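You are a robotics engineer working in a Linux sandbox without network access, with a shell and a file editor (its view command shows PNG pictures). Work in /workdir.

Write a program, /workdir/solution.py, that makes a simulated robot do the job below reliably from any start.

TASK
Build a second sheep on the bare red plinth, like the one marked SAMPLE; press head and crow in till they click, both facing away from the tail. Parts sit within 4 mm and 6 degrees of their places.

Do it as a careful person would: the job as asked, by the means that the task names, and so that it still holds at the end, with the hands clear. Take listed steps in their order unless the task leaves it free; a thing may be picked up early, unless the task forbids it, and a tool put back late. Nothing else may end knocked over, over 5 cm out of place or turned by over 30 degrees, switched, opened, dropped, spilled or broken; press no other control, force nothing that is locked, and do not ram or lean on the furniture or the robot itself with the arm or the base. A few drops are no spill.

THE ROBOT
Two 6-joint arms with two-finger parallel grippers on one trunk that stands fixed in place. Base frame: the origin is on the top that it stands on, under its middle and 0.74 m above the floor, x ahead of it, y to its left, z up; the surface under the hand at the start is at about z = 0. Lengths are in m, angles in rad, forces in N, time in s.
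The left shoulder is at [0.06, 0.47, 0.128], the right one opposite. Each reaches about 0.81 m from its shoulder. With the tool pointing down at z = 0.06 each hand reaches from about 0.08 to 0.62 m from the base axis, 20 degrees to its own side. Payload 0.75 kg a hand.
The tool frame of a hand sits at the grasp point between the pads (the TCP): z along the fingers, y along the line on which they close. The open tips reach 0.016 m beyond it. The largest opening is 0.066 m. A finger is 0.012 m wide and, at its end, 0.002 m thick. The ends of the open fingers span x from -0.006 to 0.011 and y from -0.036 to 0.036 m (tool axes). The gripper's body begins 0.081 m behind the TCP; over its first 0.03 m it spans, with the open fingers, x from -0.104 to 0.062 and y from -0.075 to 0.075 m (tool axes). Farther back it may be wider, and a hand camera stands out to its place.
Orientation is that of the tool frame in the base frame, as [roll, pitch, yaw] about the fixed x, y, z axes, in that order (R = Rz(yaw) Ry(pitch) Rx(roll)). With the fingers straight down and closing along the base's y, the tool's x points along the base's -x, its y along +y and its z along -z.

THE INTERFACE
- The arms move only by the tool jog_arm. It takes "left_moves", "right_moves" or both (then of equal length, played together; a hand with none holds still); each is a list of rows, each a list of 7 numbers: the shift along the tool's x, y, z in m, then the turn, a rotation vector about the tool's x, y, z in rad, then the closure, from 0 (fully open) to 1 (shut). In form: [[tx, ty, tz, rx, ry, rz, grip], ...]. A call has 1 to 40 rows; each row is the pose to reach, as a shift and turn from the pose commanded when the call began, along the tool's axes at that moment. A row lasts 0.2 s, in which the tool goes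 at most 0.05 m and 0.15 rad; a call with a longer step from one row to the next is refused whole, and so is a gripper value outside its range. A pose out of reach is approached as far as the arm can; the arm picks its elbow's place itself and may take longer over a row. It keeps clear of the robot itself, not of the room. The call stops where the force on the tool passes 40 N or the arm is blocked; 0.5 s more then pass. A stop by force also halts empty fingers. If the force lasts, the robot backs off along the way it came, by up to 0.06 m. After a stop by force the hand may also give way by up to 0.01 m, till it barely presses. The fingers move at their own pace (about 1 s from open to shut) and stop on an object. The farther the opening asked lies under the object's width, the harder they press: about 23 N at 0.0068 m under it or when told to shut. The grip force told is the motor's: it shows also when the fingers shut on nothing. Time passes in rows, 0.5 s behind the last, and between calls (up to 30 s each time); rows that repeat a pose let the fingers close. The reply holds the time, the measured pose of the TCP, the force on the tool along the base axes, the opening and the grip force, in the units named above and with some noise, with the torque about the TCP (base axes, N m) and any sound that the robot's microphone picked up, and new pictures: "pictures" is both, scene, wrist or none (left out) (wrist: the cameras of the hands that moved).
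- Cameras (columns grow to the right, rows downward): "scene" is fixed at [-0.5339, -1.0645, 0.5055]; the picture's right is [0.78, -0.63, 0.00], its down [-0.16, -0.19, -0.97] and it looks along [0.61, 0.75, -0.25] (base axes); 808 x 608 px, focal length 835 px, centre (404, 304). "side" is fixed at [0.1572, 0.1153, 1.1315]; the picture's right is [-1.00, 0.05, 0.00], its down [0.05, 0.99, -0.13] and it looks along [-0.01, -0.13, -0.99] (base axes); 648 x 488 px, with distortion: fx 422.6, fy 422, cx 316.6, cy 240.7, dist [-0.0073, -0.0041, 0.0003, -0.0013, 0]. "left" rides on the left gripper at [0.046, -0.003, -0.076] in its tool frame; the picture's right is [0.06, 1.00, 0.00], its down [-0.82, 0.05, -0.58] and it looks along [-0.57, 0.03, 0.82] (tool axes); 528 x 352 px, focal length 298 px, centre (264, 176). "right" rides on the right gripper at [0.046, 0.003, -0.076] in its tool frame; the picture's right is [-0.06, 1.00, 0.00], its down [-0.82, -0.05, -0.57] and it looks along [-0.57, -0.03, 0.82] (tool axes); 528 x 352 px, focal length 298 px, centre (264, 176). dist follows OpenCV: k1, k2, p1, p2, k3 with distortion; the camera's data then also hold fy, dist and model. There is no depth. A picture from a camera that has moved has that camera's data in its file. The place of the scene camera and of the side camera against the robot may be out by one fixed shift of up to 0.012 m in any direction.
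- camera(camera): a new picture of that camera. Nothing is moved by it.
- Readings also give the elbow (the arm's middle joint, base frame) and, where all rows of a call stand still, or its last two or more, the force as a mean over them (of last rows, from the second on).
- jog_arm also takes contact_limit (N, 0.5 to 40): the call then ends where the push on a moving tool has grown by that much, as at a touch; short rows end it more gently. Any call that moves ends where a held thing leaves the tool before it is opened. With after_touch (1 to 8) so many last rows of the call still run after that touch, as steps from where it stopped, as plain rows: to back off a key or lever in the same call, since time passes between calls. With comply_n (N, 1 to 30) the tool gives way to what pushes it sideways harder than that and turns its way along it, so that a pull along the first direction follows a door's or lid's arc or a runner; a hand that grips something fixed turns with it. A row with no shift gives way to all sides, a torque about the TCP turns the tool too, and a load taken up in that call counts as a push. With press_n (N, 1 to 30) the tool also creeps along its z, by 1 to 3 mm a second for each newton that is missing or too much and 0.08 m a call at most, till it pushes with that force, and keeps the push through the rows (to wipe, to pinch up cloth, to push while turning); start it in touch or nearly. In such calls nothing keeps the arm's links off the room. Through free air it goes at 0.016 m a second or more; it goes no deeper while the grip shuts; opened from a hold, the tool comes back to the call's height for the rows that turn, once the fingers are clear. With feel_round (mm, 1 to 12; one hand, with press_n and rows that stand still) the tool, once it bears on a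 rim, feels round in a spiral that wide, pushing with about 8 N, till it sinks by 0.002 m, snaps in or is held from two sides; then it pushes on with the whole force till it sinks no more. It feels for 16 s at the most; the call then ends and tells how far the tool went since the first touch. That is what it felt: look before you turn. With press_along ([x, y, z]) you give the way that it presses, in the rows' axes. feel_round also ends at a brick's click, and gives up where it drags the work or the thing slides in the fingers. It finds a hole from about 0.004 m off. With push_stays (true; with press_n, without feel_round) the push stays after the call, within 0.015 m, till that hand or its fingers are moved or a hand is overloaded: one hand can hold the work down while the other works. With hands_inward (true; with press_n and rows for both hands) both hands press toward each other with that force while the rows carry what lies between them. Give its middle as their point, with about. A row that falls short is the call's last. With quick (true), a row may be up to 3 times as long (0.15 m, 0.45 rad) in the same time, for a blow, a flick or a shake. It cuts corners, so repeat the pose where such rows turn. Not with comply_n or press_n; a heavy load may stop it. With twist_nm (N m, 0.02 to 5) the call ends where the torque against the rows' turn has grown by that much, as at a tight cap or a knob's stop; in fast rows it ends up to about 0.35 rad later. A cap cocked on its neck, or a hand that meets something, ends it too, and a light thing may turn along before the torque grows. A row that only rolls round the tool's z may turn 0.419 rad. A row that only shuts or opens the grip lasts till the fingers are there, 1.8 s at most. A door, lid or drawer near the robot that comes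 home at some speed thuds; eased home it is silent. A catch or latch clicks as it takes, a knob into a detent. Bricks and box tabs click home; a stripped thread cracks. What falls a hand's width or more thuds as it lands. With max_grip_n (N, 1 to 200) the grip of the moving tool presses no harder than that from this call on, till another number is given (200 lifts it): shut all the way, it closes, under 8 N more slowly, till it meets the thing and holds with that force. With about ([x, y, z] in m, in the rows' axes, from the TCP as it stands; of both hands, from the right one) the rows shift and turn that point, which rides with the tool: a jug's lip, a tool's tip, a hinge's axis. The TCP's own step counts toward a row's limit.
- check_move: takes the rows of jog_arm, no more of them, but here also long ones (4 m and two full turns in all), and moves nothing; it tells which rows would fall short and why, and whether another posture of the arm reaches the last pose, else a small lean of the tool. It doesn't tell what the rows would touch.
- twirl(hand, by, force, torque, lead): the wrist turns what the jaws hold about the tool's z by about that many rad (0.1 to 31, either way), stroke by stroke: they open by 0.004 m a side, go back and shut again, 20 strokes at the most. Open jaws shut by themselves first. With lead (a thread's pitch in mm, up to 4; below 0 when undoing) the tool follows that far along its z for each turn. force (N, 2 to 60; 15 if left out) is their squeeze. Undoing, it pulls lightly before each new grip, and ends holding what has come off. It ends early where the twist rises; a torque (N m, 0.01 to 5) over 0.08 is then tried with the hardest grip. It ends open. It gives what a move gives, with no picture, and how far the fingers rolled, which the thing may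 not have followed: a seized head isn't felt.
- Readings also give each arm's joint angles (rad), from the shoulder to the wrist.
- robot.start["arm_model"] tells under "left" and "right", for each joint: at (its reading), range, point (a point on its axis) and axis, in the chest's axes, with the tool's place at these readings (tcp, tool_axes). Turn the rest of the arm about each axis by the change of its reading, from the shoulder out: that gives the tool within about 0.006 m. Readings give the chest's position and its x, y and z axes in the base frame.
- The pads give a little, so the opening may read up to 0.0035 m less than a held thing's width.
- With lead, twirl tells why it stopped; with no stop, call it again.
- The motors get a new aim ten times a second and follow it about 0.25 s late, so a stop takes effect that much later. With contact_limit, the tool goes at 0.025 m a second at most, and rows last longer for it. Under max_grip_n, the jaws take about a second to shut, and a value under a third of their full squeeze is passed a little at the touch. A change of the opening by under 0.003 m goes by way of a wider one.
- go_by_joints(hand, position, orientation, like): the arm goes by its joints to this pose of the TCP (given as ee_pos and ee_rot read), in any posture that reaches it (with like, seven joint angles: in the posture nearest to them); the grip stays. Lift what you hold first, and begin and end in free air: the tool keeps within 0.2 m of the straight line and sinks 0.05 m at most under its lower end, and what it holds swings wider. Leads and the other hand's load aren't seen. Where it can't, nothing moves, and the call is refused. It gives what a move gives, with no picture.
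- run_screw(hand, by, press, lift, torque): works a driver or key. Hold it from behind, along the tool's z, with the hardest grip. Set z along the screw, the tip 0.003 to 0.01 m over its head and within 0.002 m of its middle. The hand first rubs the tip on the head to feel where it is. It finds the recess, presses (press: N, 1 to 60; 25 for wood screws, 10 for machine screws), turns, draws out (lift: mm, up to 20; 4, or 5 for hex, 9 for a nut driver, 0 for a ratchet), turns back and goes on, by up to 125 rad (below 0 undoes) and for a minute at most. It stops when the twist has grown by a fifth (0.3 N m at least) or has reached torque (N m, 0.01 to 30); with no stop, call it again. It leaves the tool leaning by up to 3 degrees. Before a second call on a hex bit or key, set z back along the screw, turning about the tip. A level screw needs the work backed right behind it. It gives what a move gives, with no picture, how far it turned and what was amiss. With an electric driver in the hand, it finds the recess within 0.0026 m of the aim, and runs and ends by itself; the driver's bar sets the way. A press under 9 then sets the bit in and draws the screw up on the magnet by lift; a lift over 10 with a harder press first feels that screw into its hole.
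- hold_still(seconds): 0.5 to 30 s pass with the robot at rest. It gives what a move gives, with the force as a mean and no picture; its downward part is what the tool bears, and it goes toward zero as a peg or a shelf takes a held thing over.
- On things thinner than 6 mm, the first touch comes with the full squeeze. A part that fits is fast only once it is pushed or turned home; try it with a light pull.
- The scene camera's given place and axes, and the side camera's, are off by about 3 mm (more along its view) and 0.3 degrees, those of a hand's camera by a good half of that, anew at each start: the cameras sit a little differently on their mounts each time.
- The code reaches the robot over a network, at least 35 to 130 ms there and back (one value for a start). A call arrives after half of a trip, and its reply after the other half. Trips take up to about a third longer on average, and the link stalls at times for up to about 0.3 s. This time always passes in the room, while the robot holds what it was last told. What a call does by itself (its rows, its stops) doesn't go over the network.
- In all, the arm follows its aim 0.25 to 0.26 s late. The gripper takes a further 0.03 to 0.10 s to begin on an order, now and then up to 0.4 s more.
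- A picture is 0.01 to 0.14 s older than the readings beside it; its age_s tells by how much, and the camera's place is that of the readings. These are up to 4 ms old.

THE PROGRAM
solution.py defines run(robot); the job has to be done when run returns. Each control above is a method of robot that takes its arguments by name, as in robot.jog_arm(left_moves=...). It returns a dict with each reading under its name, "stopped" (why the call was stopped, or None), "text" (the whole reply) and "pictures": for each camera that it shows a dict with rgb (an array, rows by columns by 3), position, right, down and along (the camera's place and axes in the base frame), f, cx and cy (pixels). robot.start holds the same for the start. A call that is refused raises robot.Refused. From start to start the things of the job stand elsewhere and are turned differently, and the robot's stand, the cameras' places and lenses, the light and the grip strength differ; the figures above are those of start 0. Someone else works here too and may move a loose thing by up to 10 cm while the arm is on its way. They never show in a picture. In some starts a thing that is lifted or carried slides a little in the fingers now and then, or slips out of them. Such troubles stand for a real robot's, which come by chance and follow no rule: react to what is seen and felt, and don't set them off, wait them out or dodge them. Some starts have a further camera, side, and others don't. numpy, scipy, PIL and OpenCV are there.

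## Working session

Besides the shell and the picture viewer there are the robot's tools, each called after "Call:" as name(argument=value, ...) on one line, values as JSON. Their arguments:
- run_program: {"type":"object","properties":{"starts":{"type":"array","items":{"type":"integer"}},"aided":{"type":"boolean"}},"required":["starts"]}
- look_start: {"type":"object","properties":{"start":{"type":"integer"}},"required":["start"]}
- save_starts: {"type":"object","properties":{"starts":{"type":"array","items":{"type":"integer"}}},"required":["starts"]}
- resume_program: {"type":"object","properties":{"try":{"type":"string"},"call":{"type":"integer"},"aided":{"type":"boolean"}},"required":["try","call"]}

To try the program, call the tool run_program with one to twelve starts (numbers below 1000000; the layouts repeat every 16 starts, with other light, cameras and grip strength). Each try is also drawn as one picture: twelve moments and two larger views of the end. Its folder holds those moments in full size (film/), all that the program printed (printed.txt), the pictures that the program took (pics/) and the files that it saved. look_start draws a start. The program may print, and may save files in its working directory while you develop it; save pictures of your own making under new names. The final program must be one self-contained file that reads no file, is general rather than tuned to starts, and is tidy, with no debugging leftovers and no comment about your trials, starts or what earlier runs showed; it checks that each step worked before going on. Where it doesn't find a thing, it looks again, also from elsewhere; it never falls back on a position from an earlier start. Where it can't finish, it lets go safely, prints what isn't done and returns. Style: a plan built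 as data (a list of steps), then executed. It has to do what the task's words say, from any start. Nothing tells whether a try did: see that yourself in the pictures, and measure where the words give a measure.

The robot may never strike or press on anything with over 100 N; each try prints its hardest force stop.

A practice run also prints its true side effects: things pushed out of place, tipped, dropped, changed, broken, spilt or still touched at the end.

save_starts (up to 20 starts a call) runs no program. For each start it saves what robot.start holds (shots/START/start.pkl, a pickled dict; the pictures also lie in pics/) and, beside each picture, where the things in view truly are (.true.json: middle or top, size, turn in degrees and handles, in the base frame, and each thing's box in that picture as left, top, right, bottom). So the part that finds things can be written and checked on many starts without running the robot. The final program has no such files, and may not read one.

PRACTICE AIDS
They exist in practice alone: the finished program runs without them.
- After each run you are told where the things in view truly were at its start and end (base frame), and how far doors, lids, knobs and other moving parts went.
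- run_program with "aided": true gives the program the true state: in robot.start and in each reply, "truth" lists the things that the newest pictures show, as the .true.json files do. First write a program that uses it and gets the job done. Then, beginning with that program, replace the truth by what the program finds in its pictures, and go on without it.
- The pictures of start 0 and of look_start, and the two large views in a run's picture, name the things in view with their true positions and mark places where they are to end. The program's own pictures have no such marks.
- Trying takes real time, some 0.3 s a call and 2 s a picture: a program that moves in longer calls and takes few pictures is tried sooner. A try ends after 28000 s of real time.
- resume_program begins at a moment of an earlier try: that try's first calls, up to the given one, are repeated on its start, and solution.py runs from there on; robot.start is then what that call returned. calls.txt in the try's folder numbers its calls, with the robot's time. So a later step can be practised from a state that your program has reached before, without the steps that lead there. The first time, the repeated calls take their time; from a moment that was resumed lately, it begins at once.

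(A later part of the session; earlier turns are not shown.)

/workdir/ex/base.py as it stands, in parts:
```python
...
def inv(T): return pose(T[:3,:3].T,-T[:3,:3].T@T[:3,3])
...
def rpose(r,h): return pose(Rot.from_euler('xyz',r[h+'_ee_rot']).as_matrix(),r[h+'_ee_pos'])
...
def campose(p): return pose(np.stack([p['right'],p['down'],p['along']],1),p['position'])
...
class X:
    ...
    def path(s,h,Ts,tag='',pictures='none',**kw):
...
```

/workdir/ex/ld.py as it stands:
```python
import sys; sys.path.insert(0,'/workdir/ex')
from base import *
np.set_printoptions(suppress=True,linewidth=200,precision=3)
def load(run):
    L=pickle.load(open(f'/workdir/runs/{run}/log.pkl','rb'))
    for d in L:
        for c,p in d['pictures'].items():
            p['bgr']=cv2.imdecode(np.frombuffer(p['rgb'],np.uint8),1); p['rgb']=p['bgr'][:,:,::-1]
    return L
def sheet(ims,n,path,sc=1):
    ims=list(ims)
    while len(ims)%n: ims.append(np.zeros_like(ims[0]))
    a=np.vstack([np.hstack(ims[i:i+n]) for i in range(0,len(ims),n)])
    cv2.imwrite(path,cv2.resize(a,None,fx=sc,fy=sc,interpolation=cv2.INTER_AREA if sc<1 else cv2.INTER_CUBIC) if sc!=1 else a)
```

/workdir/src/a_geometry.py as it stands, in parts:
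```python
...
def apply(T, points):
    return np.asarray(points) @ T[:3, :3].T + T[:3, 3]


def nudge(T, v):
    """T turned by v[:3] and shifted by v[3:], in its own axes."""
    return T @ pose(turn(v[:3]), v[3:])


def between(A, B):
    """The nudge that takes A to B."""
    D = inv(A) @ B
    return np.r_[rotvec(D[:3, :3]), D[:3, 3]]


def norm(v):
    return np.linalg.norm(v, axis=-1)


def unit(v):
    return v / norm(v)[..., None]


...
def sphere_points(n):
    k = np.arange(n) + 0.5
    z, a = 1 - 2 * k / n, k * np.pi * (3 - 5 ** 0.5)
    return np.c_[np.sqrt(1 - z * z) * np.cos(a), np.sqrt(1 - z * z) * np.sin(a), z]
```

View /workdir/v/a.png

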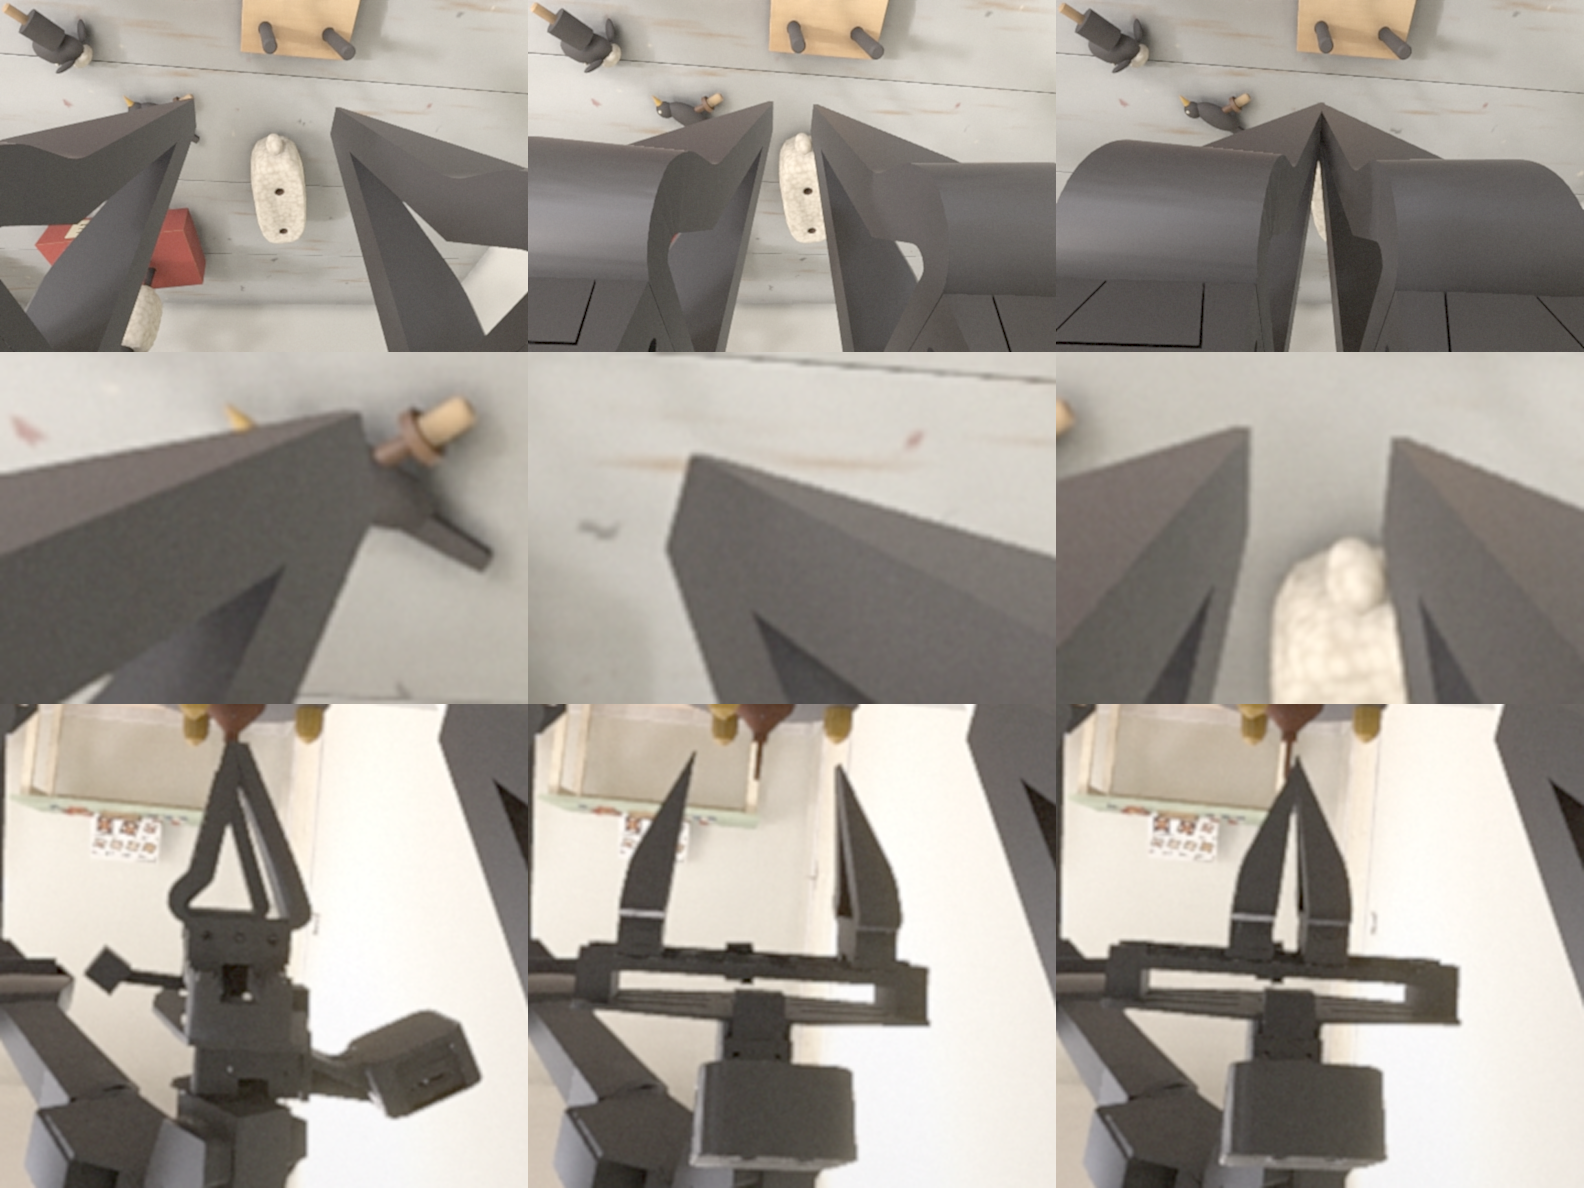

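```bash
cd /workdir; cat > src/b_shapes.py <<'E'


# ------------------------------------------------------------------ shapes
# Every thing is a list of convex solids of one colour each; sizes are in mm.

class Solid:
    def __init__(self, colour, corners, axes=np.eye(3), centre=(0, 0, 0)):
        self.colour = colour
        self.points = (np.asarray(corners, float) @ axes.T + centre) * MM
        hull = ConvexHull(self.points)
        self.triangles = self.points[hull.simplices]
        self.normals = hull.equations[:, :3]
        self.planes = np.unique(hull.equations.round(7), axis=0)

    def distance(self, points):
        """Signed distance, a little short beyond edges and corners."""
        return (points @ self.planes[:, :3].T + self.planes[:, 3]).max(-1)

    def hides(self, eye, points):
        """Which of the points lie in or behind this solid, seen from eye."""
        a = self.planes[:, :3] @ eye + self.planes[:, 3] + 0.1 * MM
        b = (points - eye) @ self.planes[:, :3].T
        with np.errstate(divide="ignore", invalid="ignore"):
            t = -a / b
        enter = np.where(b < 0, t, 0).max(1)
        leave = np.where(b > 0, t, 1).min(1)
        return enter < np.minimum(leave, 1)


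def ellipsoid(colour, centre, radii, axes=np.eye(3)):
    return Solid(colour, sphere_points(260 if max(radii) > 3 else 40) * radii, axes, centre)


def lathe(colour, profile, centre=(0, 0, 0), axes=np.eye(3)):
    a = np.arange(28) * np.pi / 14
    rings = [np.c_[r * np.cos(a), r * np.sin(a), np.full(28, z)] for r, z in profile]
    return Solid(colour, np.vstack(rings), axes, centre)


def box(colour, xs, ys, zs, centre=(0, 0, 0), axes=np.eye(3)):
    return Solid(colour, list(itertools.product(xs, ys, zs)), axes, centre)


def hole(x, y, z, radius):
    return lathe("hole", [(radius, z - 0.05), (radius, z + 0.05)], (x, y, 0))


def pillow(colour, centre, radii, squareness, flat):
    """A rounded box whose top and bottom are cut off flat."""
    p = sphere_points(700)
    plan = (np.abs(p[:, :2]) ** squareness[0]).sum(1) ** (1 / squareness[0])
    p /= ((plan ** squareness[1] + np.abs(p[:, 2]) ** squareness[1]) ** (1 / squareness[1]))[:, None]
    p *= radii
    p[:, 2] = p[:, 2].clip(-flat, flat)
    return Solid(colour, p, centre=centre)


class Shape:
    def __init__(self, solids):
        self.solids = solids
        self.points = np.vstack([s.points for s in solids])
        self.low, self.high = self.points.min(0), self.points.max(0)
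        self.middle = (self.low + self.high) / 2
        self.radius = norm(self.points - self.middle).max()

    def distance(self, points):
        return np.min([s.distance(points) for s in self.solids], axis=0)

    def skin(self, count):
        """Even samples of the outer surface: points, normals, colours and areas."""
        rng = np.random.default_rng(0)
        areas = [norm(np.cross(s.triangles[:, 1] - s.triangles[:, 0], s.triangles[:, 2] - s.triangles[:, 0])) / 2
                 for s in self.solids]
        total = sum(a.sum() for a in areas)
        found = []
        for solid, area in zip(self.solids, areas):
            n = max(4, int(count * area.sum() / total))
            face = np.searchsorted(area.cumsum(), (np.arange(n) + 0.5) / n * area.sum())
            points = np.einsum("nk,nkj->nj", rng.dirichlet([1, 1, 1], n), solid.triangles[face])
            outside = self.distance(points + 0.3 * MM * solid.normals[face]) > 0
            found += [(p, v, solid.colour, area.sum() / n)
                      for p, v in zip(points[outside], solid.normals[face][outside])]
        return [np.array(column) for column in zip(*found)]
E
cat > src/d_vision.py <<'E'


# ------------------------------------------------------------------ vision
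# Colours are measured against the grey of the table: lightness, log(R/G), log(G/B).

COLOURS = {
    "black": ((-1, 0.5), (-0.4, 0.3), (-0.4, 0.35)),
    "hole": ((-1, 0.42), (-9, 9), (-9, 9)),
    "red": ((0.1, 9), (0.62, 9), (-0.5, 0.5)),
    "wood": ((0.33, 9), (0.1, 0.55), (0.24, 0.95)),
    "brown": ((0.13, 0.8), (0.25, 0.85), (0.1, 0.7)),
    "yellow": ((0.3, 9), (0.1, 0.7), (0.72, 9)),
    "wool": ((0.72, 9), (-0.02, 0.16), (0.05, 0.3)),
}
SOFTNESS = {"wool": (0.1, 0.02, 0.025)}


def likeness(colour, rgb):
    logs = np.log(np.maximum(rgb, 0) + 0.03)
    features = rgb.mean(-1), logs[..., 0] - logs[..., 1], logs[..., 1] - logs[..., 2]
    like = 1
    for value, (low, high), soft in zip(features, COLOURS[colour], SOFTNESS.get(colour, (0.07, 0.05, 0.05))):
        like = like * np.clip(0.5 + np.minimum(value - low, high - value) / (4 * soft), 0, 1)
    return like


class View:
    """A picture, balanced on the table's grey, with the camera's pose T."""

    def __init__(self, picture, T, grey=None):
        self.T, self.f = T, picture["f"]
        self.centre = np.array([picture["cx"], picture["cy"]]) - 0.5
        raw = np.asarray(picture["rgb"], np.float32)[..., :3]
        self.size = np.array(raw.shape[1::-1])
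        self.grey = self.table_grey(raw, grey)
        self.rgb = raw / self.grey
        self.smooth = cv2.GaussianBlur(self.rgb, (0, 0), 0.7)
        self.free = np.ones(raw.shape[:2], np.uint8)
        self.maps = {}

    @staticmethod
    def table_grey(raw, known):
        pixels = cv2.blur(raw, (3, 3))[::4, ::4].reshape(-1, 3) + 1
        light, tint = pixels.mean(1), np.diff(np.log(pixels))
        typical = np.zeros(2) if known is None else np.diff(np.log(known))
        bright = light > 0.45 * np.percentile(light, 90)
        for width in (0.25, 0.12, 0.06) if known is None else (0.06,):
            plain = bright & (np.abs(tint - typical).max(1) < width)
            if plain.sum() < 300:
                return np.full(3, 130, np.float32) if known is None else known
            typical = np.median(tint[plain], axis=0)
        return np.median(pixels[plain], axis=0).astype(np.float32)

    def project(self, points):
        """Pixels of points given in the camera's frame."""
        return points[..., :2] / np.maximum(points[..., 2:], 0.002) * self.f + self.centre

    def pixels(self, points):
        return self.project(apply(inv(self.T), points))

    def ray(self, pixel):
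        return unit(np.r_[(pixel - self.centre) / self.f, 1]) @ self.T[:3, :3].T

    def read(self, image, pixels):
        """Nearest values of a one-channel image; 0 outside the picture."""
        inside = ((pixels > 0) & (pixels < self.size - 1)).all(-1)
        u = np.rint(pixels * inside[..., None]).astype(np.intp)
        return image[u[..., 1], u[..., 0]] * inside

    def paint(self, image, solid, T, value):
        """Fill in the outline of a solid whose pose in the camera's frame is T."""
        points = apply(T, solid.points)
        if points[:, 2].min() > 0.002:
            outline = cv2.convexHull(self.project(points).clip(-4000, 4000).astype(np.float32))
            cv2.fillConvexPoly(image, np.rint(outline * 8).astype(np.int32), value, shift=3)

    def like(self, colour):
        if colour not in self.maps:
            self.maps[colour] = likeness(colour, self.smooth).astype(np.float32)
        return self.maps[colour]


@dataclass
class Edges:
    """Contour samples: model points, outward normals and places in the picture, colours."""
    points: np.ndarray
    normals: np.ndarray
    pixels: np.ndarray
    colours: np.ndarray


def contour(shape, T, view, others=()):
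    """The visible colour borders of a shape whose pose in the camera's frame is T."""
    found = []
    for solid in shape.solids:
        seen = apply(T, solid.points)
        if seen[:, 2].min() < 0.01:
            continue
        uv = view.project(seen)
        ring = cv2.convexHull(uv.astype(np.float32), returnPoints=False)[:, 0]
        sides = uv[np.roll(ring, -1)] - uv[ring]
        ends = np.r_[0, norm(sides).cumsum()]
        n = int(np.clip(ends[-1] / 3.5, 6, 220))
        along = (np.arange(n) + 0.5) / n * ends[-1]
        k = np.searchsorted(ends, along) - 1
        t = ((along - ends[k]) / (ends[k + 1] - ends[k]))[:, None]
        points = solid.points[ring[k]] * (1 - t) + solid.points[np.roll(ring, -1)[k]] * t
        found.append((points, unit(sides[k, ::-1] * [1, -1]), np.full(n, solid.colour, "U8")))
    if not found:
        return Edges(np.zeros((0, 3)), np.zeros((0, 2)), np.zeros((0, 2)), np.zeros(0, "U8"))
    points, normals, colours = (np.concatenate(c) for c in zip(*found))
    seen = apply(T, points)
    pixels = view.project(seen)
    keep = np.ones(len(points), bool)
    for step in (-2, 3):
        keep &= view.read(view.free, pixels + step * normals) > 0
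    beyond = np.c_[(pixels + 2 * normals - view.centre) / view.f, np.ones(len(points))] * 3
    for owner, place in [(shape, T), *others]:
        back = inv(place)
        for solid in owner.solids:
            if solid.colour != "hole":
                keep[keep] = ~solid.hides(back[:3, 3], apply(back, seen[keep]))
                same = keep & ((colours == solid.colour) | (colours == "hole") & (solid.colour == "black"))
                keep[same] = ~solid.hides(back[:3, 3], apply(back, beyond[same]))
    return Edges(points[keep], normals[keep], pixels[keep], colours[keep])


def find_edges(view, edges, reach):
    """For each sample the offset of the matching edge along its normal, and its strength."""
    steps = np.arange(-reach - 2.5, reach + 2.6, 0.5)
    grid = (edges.pixels[:, None] + steps[:, None] * edges.normals[:, None]).astype(np.float32)
    line = cv2.remap(view.smooth, grid, None, cv2.INTER_LINEAR, borderMode=cv2.BORDER_REPLICATE)
    inside, outside, slope = line[:, :-8], line[:, 8:], line[:, 5:-3] - line[:, 3:-5]
    sharp, fits = norm(slope) / 3 ** 0.5, np.zeros(inside.shape[:2])
    for colour in set(edges.colours):
        k = edges.colours == colour
        fits[k] = likeness(colour, inside[k])
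        if colour in ("black", "hole"):
            sharp[k] = slope[k].mean(-1).clip(0)
        else:
            fits[k] *= 1 - (0.5 if colour == "wool" else 0.8) * likeness(colour, outside[k])
    steps = steps[4:-4]
    strength = (fits * sharp / (0.3 + np.minimum(inside.mean(-1), outside.mean(-1))))[:, 1:-1]
    strength *= (sharp[:, 1:-1] >= sharp[:, :-2]) & (sharp[:, 1:-1] > sharp[:, 2:])
    strength *= view.read(view.free, grid[:, 5:-5])
    best = (np.sqrt(strength) * np.exp(-0.5 * (steps[1:-1] / reach) ** 2)).argmax(1)
    rows = np.arange(len(best))
    a, b, c = (sharp[rows, best + i] for i in range(3))
    offset = steps[best + 1] + 0.25 * ((c - a) / np.maximum(2 * b - a - c, 1e-6)).clip(-1, 1)
    return offset, np.clip(strength[rows, best] / 0.06 - 0.3, 0, 1)


def edge_equations(shape, T, view, reach, others=()):
    """Normal equations for a nudge of T; also the share and number of samples that fit."""
    edges = contour(shape, T, view, others)
    if len(edges.points) < 4:
        return np.zeros((6, 6)), np.zeros(6), 0, 0
    offset, weight = find_edges(view, edges, reach)
    seen = apply(T, edges.points)
    push = np.c_[edges.normals, -(edges.normals * seen[:, :2]).sum(1) / seen[:, 2]] * view.f / seen[:, 2:]
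    push = push @ T[:3, :3]
    J = np.c_[np.cross(edges.points, push), push]
    matched = (weight * (np.abs(offset) < 1.3)).sum()
    weight = weight / (1 + (offset / (0.25 * reach)) ** 2) / (0.6 + 0.25 * reach) ** 2
    return J.T @ (J * weight[:, None]), J.T @ (weight * offset), matched, len(offset)


def spread(degrees, millimetres):
    """A 6 x 6 covariance of a nudge."""
    return np.diag(np.r_[np.ones(3) * degrees * DEG, np.ones(3) * millimetres * MM] ** 2)


def carry(T):
    """Takes a nudge of A to the equal nudge of A @ T."""
    R, p = T[:3, :3].T, T[:3, 3]
    return np.block([[R, np.zeros((3, 3))], [-R @ np.cross(np.eye(3), p), R]])


CAMERA_DOUBT = spread(0.15, 0.7)


@dataclass
class Fit:
    T: np.ndarray
    covariance: np.ndarray
    matched: float
    samples: int
    sightings: list

    @property
    def support(self):
        return self.matched / (self.samples + 8)


def fit_pose(shape, T, views, doubt, reaches=(10, 6, 4, 3, 2, 2), others=(), camera_doubt=CAMERA_DOUBT):
    """Refine the pose T of a shape on its edges in some views; doubt is T's covariance."""
    start, own = T, [np.zeros(6) for _ in views]
    prior = np.linalg.inv(doubt)
    for reach in reaches:
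        H, g = prior.copy(), prior @ between(T, start)
        terms, sightings, matched, samples = [], [], 0, 0
        for view, extra in zip(views, own):
            back = inv(view.T)
            seen = nudge(back @ T, extra)
            Hv, gv, m, n = edge_equations(shape, seen, view, reach, [(s, back @ P) for s, P in others])
            A = carry(back @ T)
            K = np.linalg.inv(Hv + np.linalg.inv(A @ camera_doubt @ A.T))
            gv = gv + Hv @ extra
            H, g = H + Hv - Hv @ K @ Hv, g + gv - Hv @ K @ gv
            terms.append((K, Hv, gv))
            sightings.append((view, seen, Hv, gv - Hv @ extra, m / (n + 8)))
            matched, samples = matched + m, samples + n
        step = np.linalg.solve(H, g)
        own = [K @ (gv - Hv @ step) for K, Hv, gv in terms]
        T = nudge(T, step)
    return Fit(T, np.linalg.inv(H), matched, samples, sightings)
E
cat > ex/shp.py <<'E'
import sys; sys.path.insert(0,'/workdir/ex')
import ld, base, pickle
from ld import load, sheet
for f in ('a_geometry','b_shapes','d_vision'): exec(open(f'/workdir/src/{f}.py').read())
def draw(view,items,sc=3,crop=None,gam=.7,reach=3):
    im=(255*np.clip(view.rgb*.6,0,1)**gam).astype(np.uint8)[:,:,::-1]; im=cv2.resize(im,None,fx=sc,fy=sc,interpolation=cv2.INTER_CUBIC); U=[]
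    for sh,T in items:
        e=contour(sh,T,view)
        if not len(e.points): continue
        o,w=find_edges(view,e,reach); U.append(e.pixels)
        for u,a,b in zip(e.pixels,o,w): cv2.circle(im,tuple(np.rint(((u+.5)*sc-.5)*8).astype(int)),8,(0,255,0) if b>.3 and abs(a)<1.3 else (0,0,255),-1,cv2.LINE_AA,3)
    if crop:
        U=np.vstack(U) if U else np.array([[264,176]]); c=(U.min(0)+U.max(0))/2; x,y=np.clip((c-crop/2).astype(int),0,view.size-crop)*sc; im=im[y:y+crop*sc,x:x+crop*sc]
    return np.ascontiguousarray(im)
def finger(p,gap):
    out=[]
    for s in(-1,1):
        c=[[x,s*(gap*500+y),z] for z,xs,ys in((p['zt'],(p['x0'],p['x1']),(p['yi0'],p['yo0'])),(-30,(p['xm0'],p['xm1']),(p['yi1'],p['yo1']))) for x in xs for y in ys]
        out.append(Solid('black',c))
    return Shape(out)
def bulge(gap):
    out=[]
    for s in(-1,1):
        g=gap*500
        out.append(Solid('black',[[x,s*(g+y),z] for z,xs,ys in((-30,(-20,20),(2,20)),(-42,(-23,25),(2.5,23)),(-47,(-25,29),(3,23)),(-58,(-28,30),(3,23)),(-85,(-20,20),(3,23))) for x in xs for y in ys]))
    return Shape(out)
def shape_fit(make,p,free,obs,rounds=(8,5,3,3,2,2,2),sig=3.,doubt=spread(10,10),camd=CAMERA_DOUBT):
    """obs: list of groups dict(T, views); joint fit of shape params, group poses and per view nudges"""
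    p=dict(p); p0=dict(p); n=len(free)
    for g in obs: g.setdefault('own',[np.zeros(6) for _ in g['views']]); g['T0']=g['T']
    N=n+sum(6+6*len(g['views']) for g in obs)
    for reach in rounds:
        H=np.zeros((N,N)); b=np.zeros(N); H[:n,:n]=np.eye(n)/sig**2; b[:n]=[(p0[k]-p[k])/sig**2 for k in free]; a=n; cache={}; tot=[]
        for g in obs:
            P=np.linalg.inv(g.get('doubt',doubt)); H[a:a+6,a:a+6]+=P; b[a:a+6]+=P@between(g['T'],g['T0']); g['a']=a; a+=6
            for v,own in zip(g['views'],g['own']):
                key=getattr(v,'arg',None)
                mk=lambda q:make(q) if key is None else make(q,key)
                if key not in cache: cache[key]=(mk(p),[mk({**p,k:p[k]+.05}) for k in free])
                sh,ds=cache[key]; T=nudge(inv(v.T)@g['T'],own); e=contour(sh,T,v)
                A=carry(inv(v.T)@g['T']); P=np.linalg.inv(A@camd@A.T); H[a:a+6,a:a+6]+=P; b[a:a+6]-=P@own
                if len(e.points)>3:
                    o,w=find_edges(v,e,reach); tot.append((w*(abs(o)<1.3)).mean()); g['res']=np.median(abs(o[w>.3]))
                    seen=apply(T,e.points); push=np.c_[e.normals,-(e.normals*seen[:,:2]).sum(1)/seen[:,2]]*v.f/seen[:,2:]@T[:3,:3]; J6=np.c_[np.cross(e.points,push),push]
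                    # move each sample with the vertices that span its tangent plane
                    own_s=np.argmin([abs(s.distance(e.points))+(e.colours!=s.colour) for s in sh.solids],0); Js=np.zeros((len(o),n))
                    for i,s in enumerate(sh.solids):
                        k=np.where(own_s==i)[0]
                        if not len(k): continue
                        tri=ConvexHull(s.points).simplices; V=s.points[tri]; E1,E2=V[:,1]-V[:,0],V[:,2]-V[:,0]; Nn=np.cross(E1,E2); ok=norm(Nn)>1e-12; tri,V,E1,E2,Nn=tri[ok],V[ok],E1[ok],E2[ok],Nn[ok]
                        M=np.linalg.inv(np.stack([E1,E2,unit(Nn)],2)); c=np.einsum('tij,ktj->kti',M,e.points[k][:,None]-V[None,:,0]); bar=np.concatenate([1-c[...,:2].sum(-1,keepdims=True),c[...,:2]],-1)
                        best=(abs(c[...,2])*1e3+(-bar).clip(0).sum(-1)).argmin(1); bw=bar[np.arange(len(k)),best]
                        for j,d in enumerate(ds): Js[k,j]=(np.einsum('kv,kvj->kj',bw,(d.solids[i].points-s.points)[tri[best]])*push[k]).sum(1)/.05
                    J=np.zeros((len(o),N)); J[:,:n]=Js; J[:,g['a']:g['a']+6]=J6; J[:,a:a+6]=J6
                    w=w/(1+(o/(.25*reach))**2)/(.6+.25*reach)**2; H+=J.T@(J*w[:,None]); b+=J.T@(w*o)
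                a+=6
        x=np.linalg.solve(H,b); a=n
        for k,d in zip(free,x): p[k]+=d
        for g in obs:
            g['T']=nudge(g['T'],x[a:a+6]); a+=6
            for own in g['own']: own+=x[a:a+6]; a+=6
    sd=np.sqrt(np.diag(np.linalg.inv(H)))
    print('support',np.round(tot,2)); print(', '.join(f'{k}={p[k]:.2f}({s:.2f})' for k,s in zip(free,sd)))
    return p
def seen(g): return [nudge(inv(v.T)@g['T'],o) for v,o in zip(g['views'],g['own'])]
E
cat > ex/fing.py <<'E'
from shp import *
import glob
obs=[]
for f in sorted(glob.glob('/workdir/shots/*/start.pkl')):
    d=pickle.load(open(f,'rb'))
    for h in('left','right'):
        p=d['pictures'][h]; v=View(p,np.eye(4)); v.arg=.066; v.free[200:]=0 if 0 else 1
        obs.append(dict(T=inv(base.campose(p))@base.rpose(d,h),views=[v],doubt=spread(.17,1.7),h=h))
L=load('006_start11'); T=inv(base.campose(L[0]['pictures']['left']))@base.rpose(L[0],'left'); vs=[]
for i in(48,49,50,52):
    v=View(L[i]['pictures']['left'],np.eye(4)); v.arg=L[i]['left_finger_gap']; vs.append(v)
obs.append(dict(T=T,views=vs,doubt=spread(.17,1.7)))
for g in obs:
    for v in g['views']:
        for s in bulge(v.arg).solids: v.paint(v.free,s,g['T'],0)
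        v.free=cv2.erode(v.free,np.ones((25,25),np.uint8))
p=dict(zt=16,x0=-2,x1=10,yi0=0,yo0=2,xm0=-17,xm1=19,yi1=2,yo1=18)
p=shape_fit(finger,p,list(p),obs,rounds=(14,10,8,5,3,2,2),camd=spread(.001,.01))
for h in('left','right'):
    e=np.array([between(g['T0'],g['T']) for g in obs if g.get('h')==h]); print(h,e.mean(0)*1e3,e.std(0)*1e3)
sheet([draw(v,[(finger(p,v.arg),g['T']),(bulge(v.arg),g['T'])],1) for g in obs[-3:] for v in g['views']],3,'/workdir/v/a.png')
E
cd ex; time python3 fing.py
```

```text
support [0.88 0.97 0.95 0.41 0.97 0.97 0.98 0.94 0.97 0.93 0.92 0.97 0.89 0.99 0.91 0.44 0.89 0.9  0.84 0.27 0.94 0.96 0.77 0.43 0.8  0.99 0.98 0.97 0.99 0.95 0.99 0.99 0.95 0.98 0.92 0.9  0.96 0.99 0.97
 0.94 0.95 0.98 0.97 0.99 0.97 0.99 0.8  0.66 0.96 0.96 0.98 0.96 0.69 1.   0.96 0.97 1.   0.94 0.86 0.98 0.71 0.31 0.74 0.3  0.97 0.73 0.99 0.93 0.44 0.93 0.9  0.77 0.9  0.96]
zt=16.37(0.27), x0=-1.47(0.22), x1=8.47(0.22), yi0=0.01(0.07), yo0=1.79(0.14), xm0=-16.75(0.41), xm1=17.84(0.28), yi1=3.90(0.18), yo1=21.76(0.77)
left [ 0.044  0.187  1.09  -0.082  0.124 -0.206] [1.042 0.736 1.718 1.493 1.47  1.643]
right [ 0.061 -0.214 -1.167  0.013 -0.36   0.221] [1.129 0.798 1.591 1.657 1.    2.29 ]
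real	0m8.191s
user	0m12.964s
sys	0m0.790s
```

View /workdir/v/a.png

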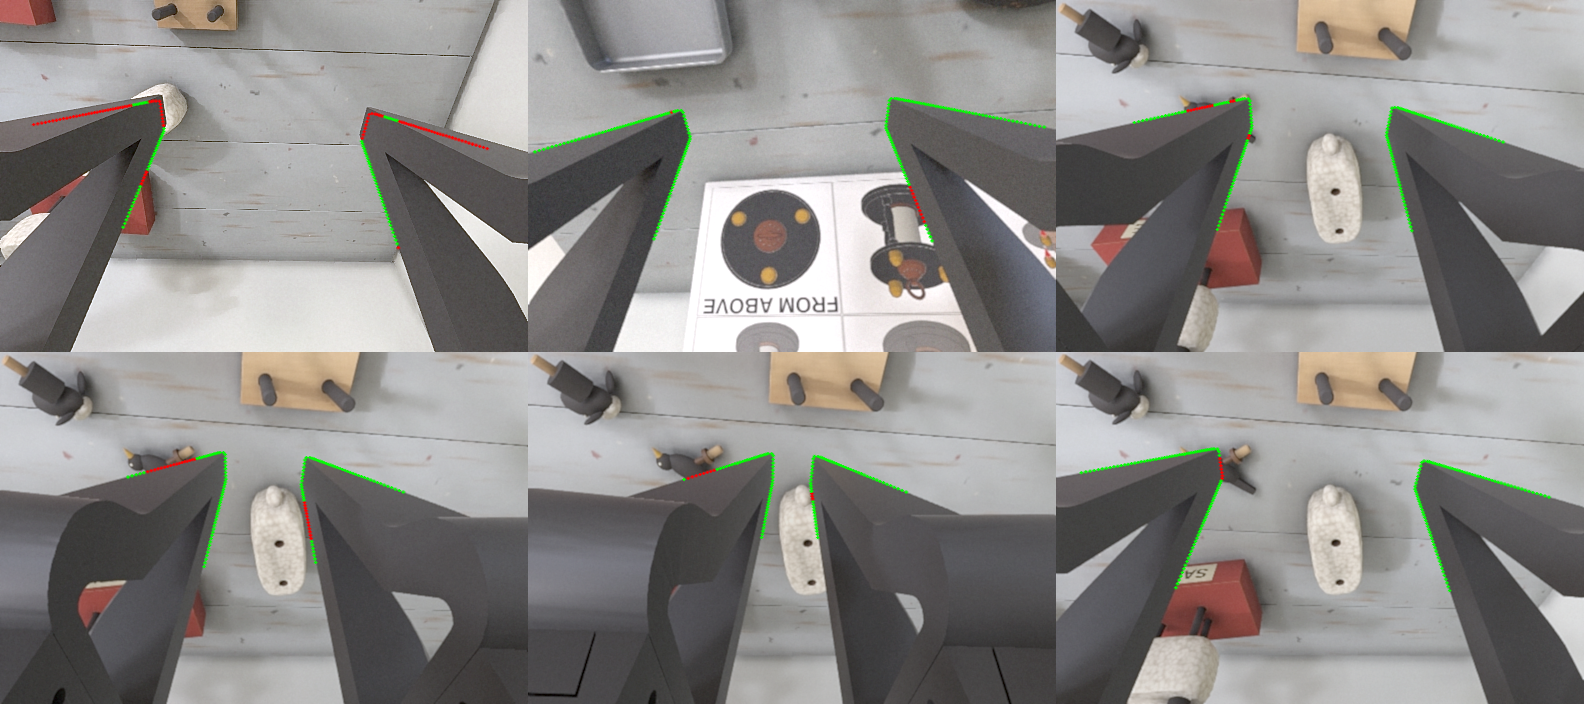

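```bash
cd /workdir; ls; cat src/a_geometry.py src/b_shapes.py
```

```text
ex
pics
runs
shots
solution.py
src
start0
t1.py
t2.py
v
import itertools
from dataclasses import dataclass, field

import cv2
import numpy as np
from scipy.ndimage import map_coordinates
from scipy.spatial import ConvexHull
from scipy.spatial.transform import Rotation

MM = 0.001
DEG = np.pi / 180
UP = np.array([0.0, 0.0, 1.0])


class Setback(Exception):
    """A step did not work; it may be tried again after a new look."""


# ---------------------------------------------------------------- geometry

def turn(vector):
    return Rotation.from_rotvec(vector).as_matrix()


def rotvec(R):
    return Rotation.from_matrix(R).as_rotvec()


def rx(a):
    c, s = np.cos(a), np.sin(a)
    return np.array([[1, 0, 0], [0, c, -s], [0, s, c]])


def ry(a):
    c, s = np.cos(a), np.sin(a)
    return np.array([[c, 0, s], [0, 1, 0], [-s, 0, c]])


def rz(a):
    c, s = np.cos(a), np.sin(a)
    return np.array([[c, -s, 0], [s, c, 0], [0, 0, 1]])


def pose(R=np.eye(3), p=(0, 0, 0)):
    T = np.eye(4)
    T[:3, :3], T[:3, 3] = R, p
    return T


def shift(x=0.0, y=0.0, z=0.0):
    return pose(p=(x, y, z))


def inv(T):
    return pose(T[:3, :3].T, -T[:3, :3].T @ T[:3, 3])


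def apply(T, points):
    return np.asarray(points) @ T[:3, :3].T + T[:3, 3]


def nudge(T, v):
    """T turned by v[:3] and shifted by v[3:], in its own axes."""
    return T @ pose(turn(v[:3]), v[3:])


def between(A, B):
    """The nudge that takes A to B."""
    D = inv(A) @ B
    return np.r_[rotvec(D[:3, :3]), D[:3, 3]]


def norm(v):
    return np.linalg.norm(v, axis=-1)


def unit(v):
    return v / norm(v)[..., None]


def angle(a, b):
    return np.arctan2(norm(np.cross(a, b)), np.dot(a, b))


def wrap(a):
    return (a + np.pi) % (2 * np.pi) - np.pi


def heading(T):
    return np.arctan2(T[1, 0], T[0, 0])


def upright(T, z=0.0):
    return pose(rz(heading(T)), (T[0, 3], T[1, 3], z))


def sphere_points(n):
    k = np.arange(n) + 0.5
    z, a = 1 - 2 * k / n, k * np.pi * (3 - 5 ** 0.5)
    return np.c_[np.sqrt(1 - z * z) * np.cos(a), np.sqrt(1 - z * z) * np.sin(a), z]


# ------------------------------------------------------------------ shapes
# Every thing is a list of convex solids of one colour each; sizes are in mm.

class Solid:
    def __init__(self, colour, corners, axes=np.eye(3), centre=(0, 0, 0)):
        self.colour = colour
        self.points = (np.asarray(corners, float) @ axes.T + centre) * MM
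        hull = ConvexHull(self.points)
        self.triangles = self.points[hull.simplices]
        self.normals = hull.equations[:, :3]
        self.planes = np.unique(hull.equations.round(7), axis=0)

    def distance(self, points):
        """Signed distance, a little short beyond edges and corners."""
        return (points @ self.planes[:, :3].T + self.planes[:, 3]).max(-1)

    def hides(self, eye, points):
        """Which of the points lie in or behind this solid, seen from eye."""
        a = self.planes[:, :3] @ eye + self.planes[:, 3] + 0.1 * MM
        b = (points - eye) @ self.planes[:, :3].T
        with np.errstate(divide="ignore", invalid="ignore"):
            t = -a / b
        enter = np.where(b < 0, t, 0).max(1)
        leave = np.where(b > 0, t, 1).min(1)
        return enter < np.minimum(leave, 1)


def ellipsoid(colour, centre, radii, axes=np.eye(3)):
    return Solid(colour, sphere_points(260 if max(radii) > 3 else 40) * radii, axes, centre)


def lathe(colour, profile, centre=(0, 0, 0), axes=np.eye(3)):
    a = np.arange(28) * np.pi / 14
    rings = [np.c_[r * np.cos(a), r * np.sin(a), np.full(28, z)] for r, z in profile]
    return Solid(colour, np.vstack(rings), axes, centre)


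def box(colour, xs, ys, zs, centre=(0, 0, 0), axes=np.eye(3)):
    return Solid(colour, list(itertools.product(xs, ys, zs)), axes, centre)


def hole(x, y, z, radius):
    return lathe("hole", [(radius, z - 0.05), (radius, z + 0.05)], (x, y, 0))


def pillow(colour, centre, radii, squareness, flat):
    """A rounded box whose top and bottom are cut off flat."""
    p = sphere_points(700)
    plan = (np.abs(p[:, :2]) ** squareness[0]).sum(1) ** (1 / squareness[0])
    p /= ((plan ** squareness[1] + np.abs(p[:, 2]) ** squareness[1]) ** (1 / squareness[1]))[:, None]
    p *= radii
    p[:, 2] = p[:, 2].clip(-flat, flat)
    return Solid(colour, p, centre=centre)


class Shape:
    def __init__(self, solids):
        self.solids = solids
        self.points = np.vstack([s.points for s in solids])
        self.low, self.high = self.points.min(0), self.points.max(0)
        self.middle = (self.low + self.high) / 2
        self.radius = norm(self.points - self.middle).max()

    def distance(self, points):
        return np.min([s.distance(points) for s in self.solids], axis=0)

    def skin(self, count):
        """Even samples of the outer surface: points, normals, colours and areas."""
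        rng = np.random.default_rng(0)
        areas = [norm(np.cross(s.triangles[:, 1] - s.triangles[:, 0], s.triangles[:, 2] - s.triangles[:, 0])) / 2
                 for s in self.solids]
        total = sum(a.sum() for a in areas)
        found = []
        for solid, area in zip(self.solids, areas):
            n = max(4, int(count * area.sum() / total))
            face = np.searchsorted(area.cumsum(), (np.arange(n) + 0.5) / n * area.sum())
            points = np.einsum("nk,nkj->nj", rng.dirichlet([1, 1, 1], n), solid.triangles[face])
            outside = self.distance(points + 0.3 * MM * solid.normals[face]) > 0
            found += [(p, v, solid.colour, area.sum() / n)
                      for p, v in zip(points[outside], solid.normals[face][outside])]
        return [np.array(column) for column in zip(*found)]
```

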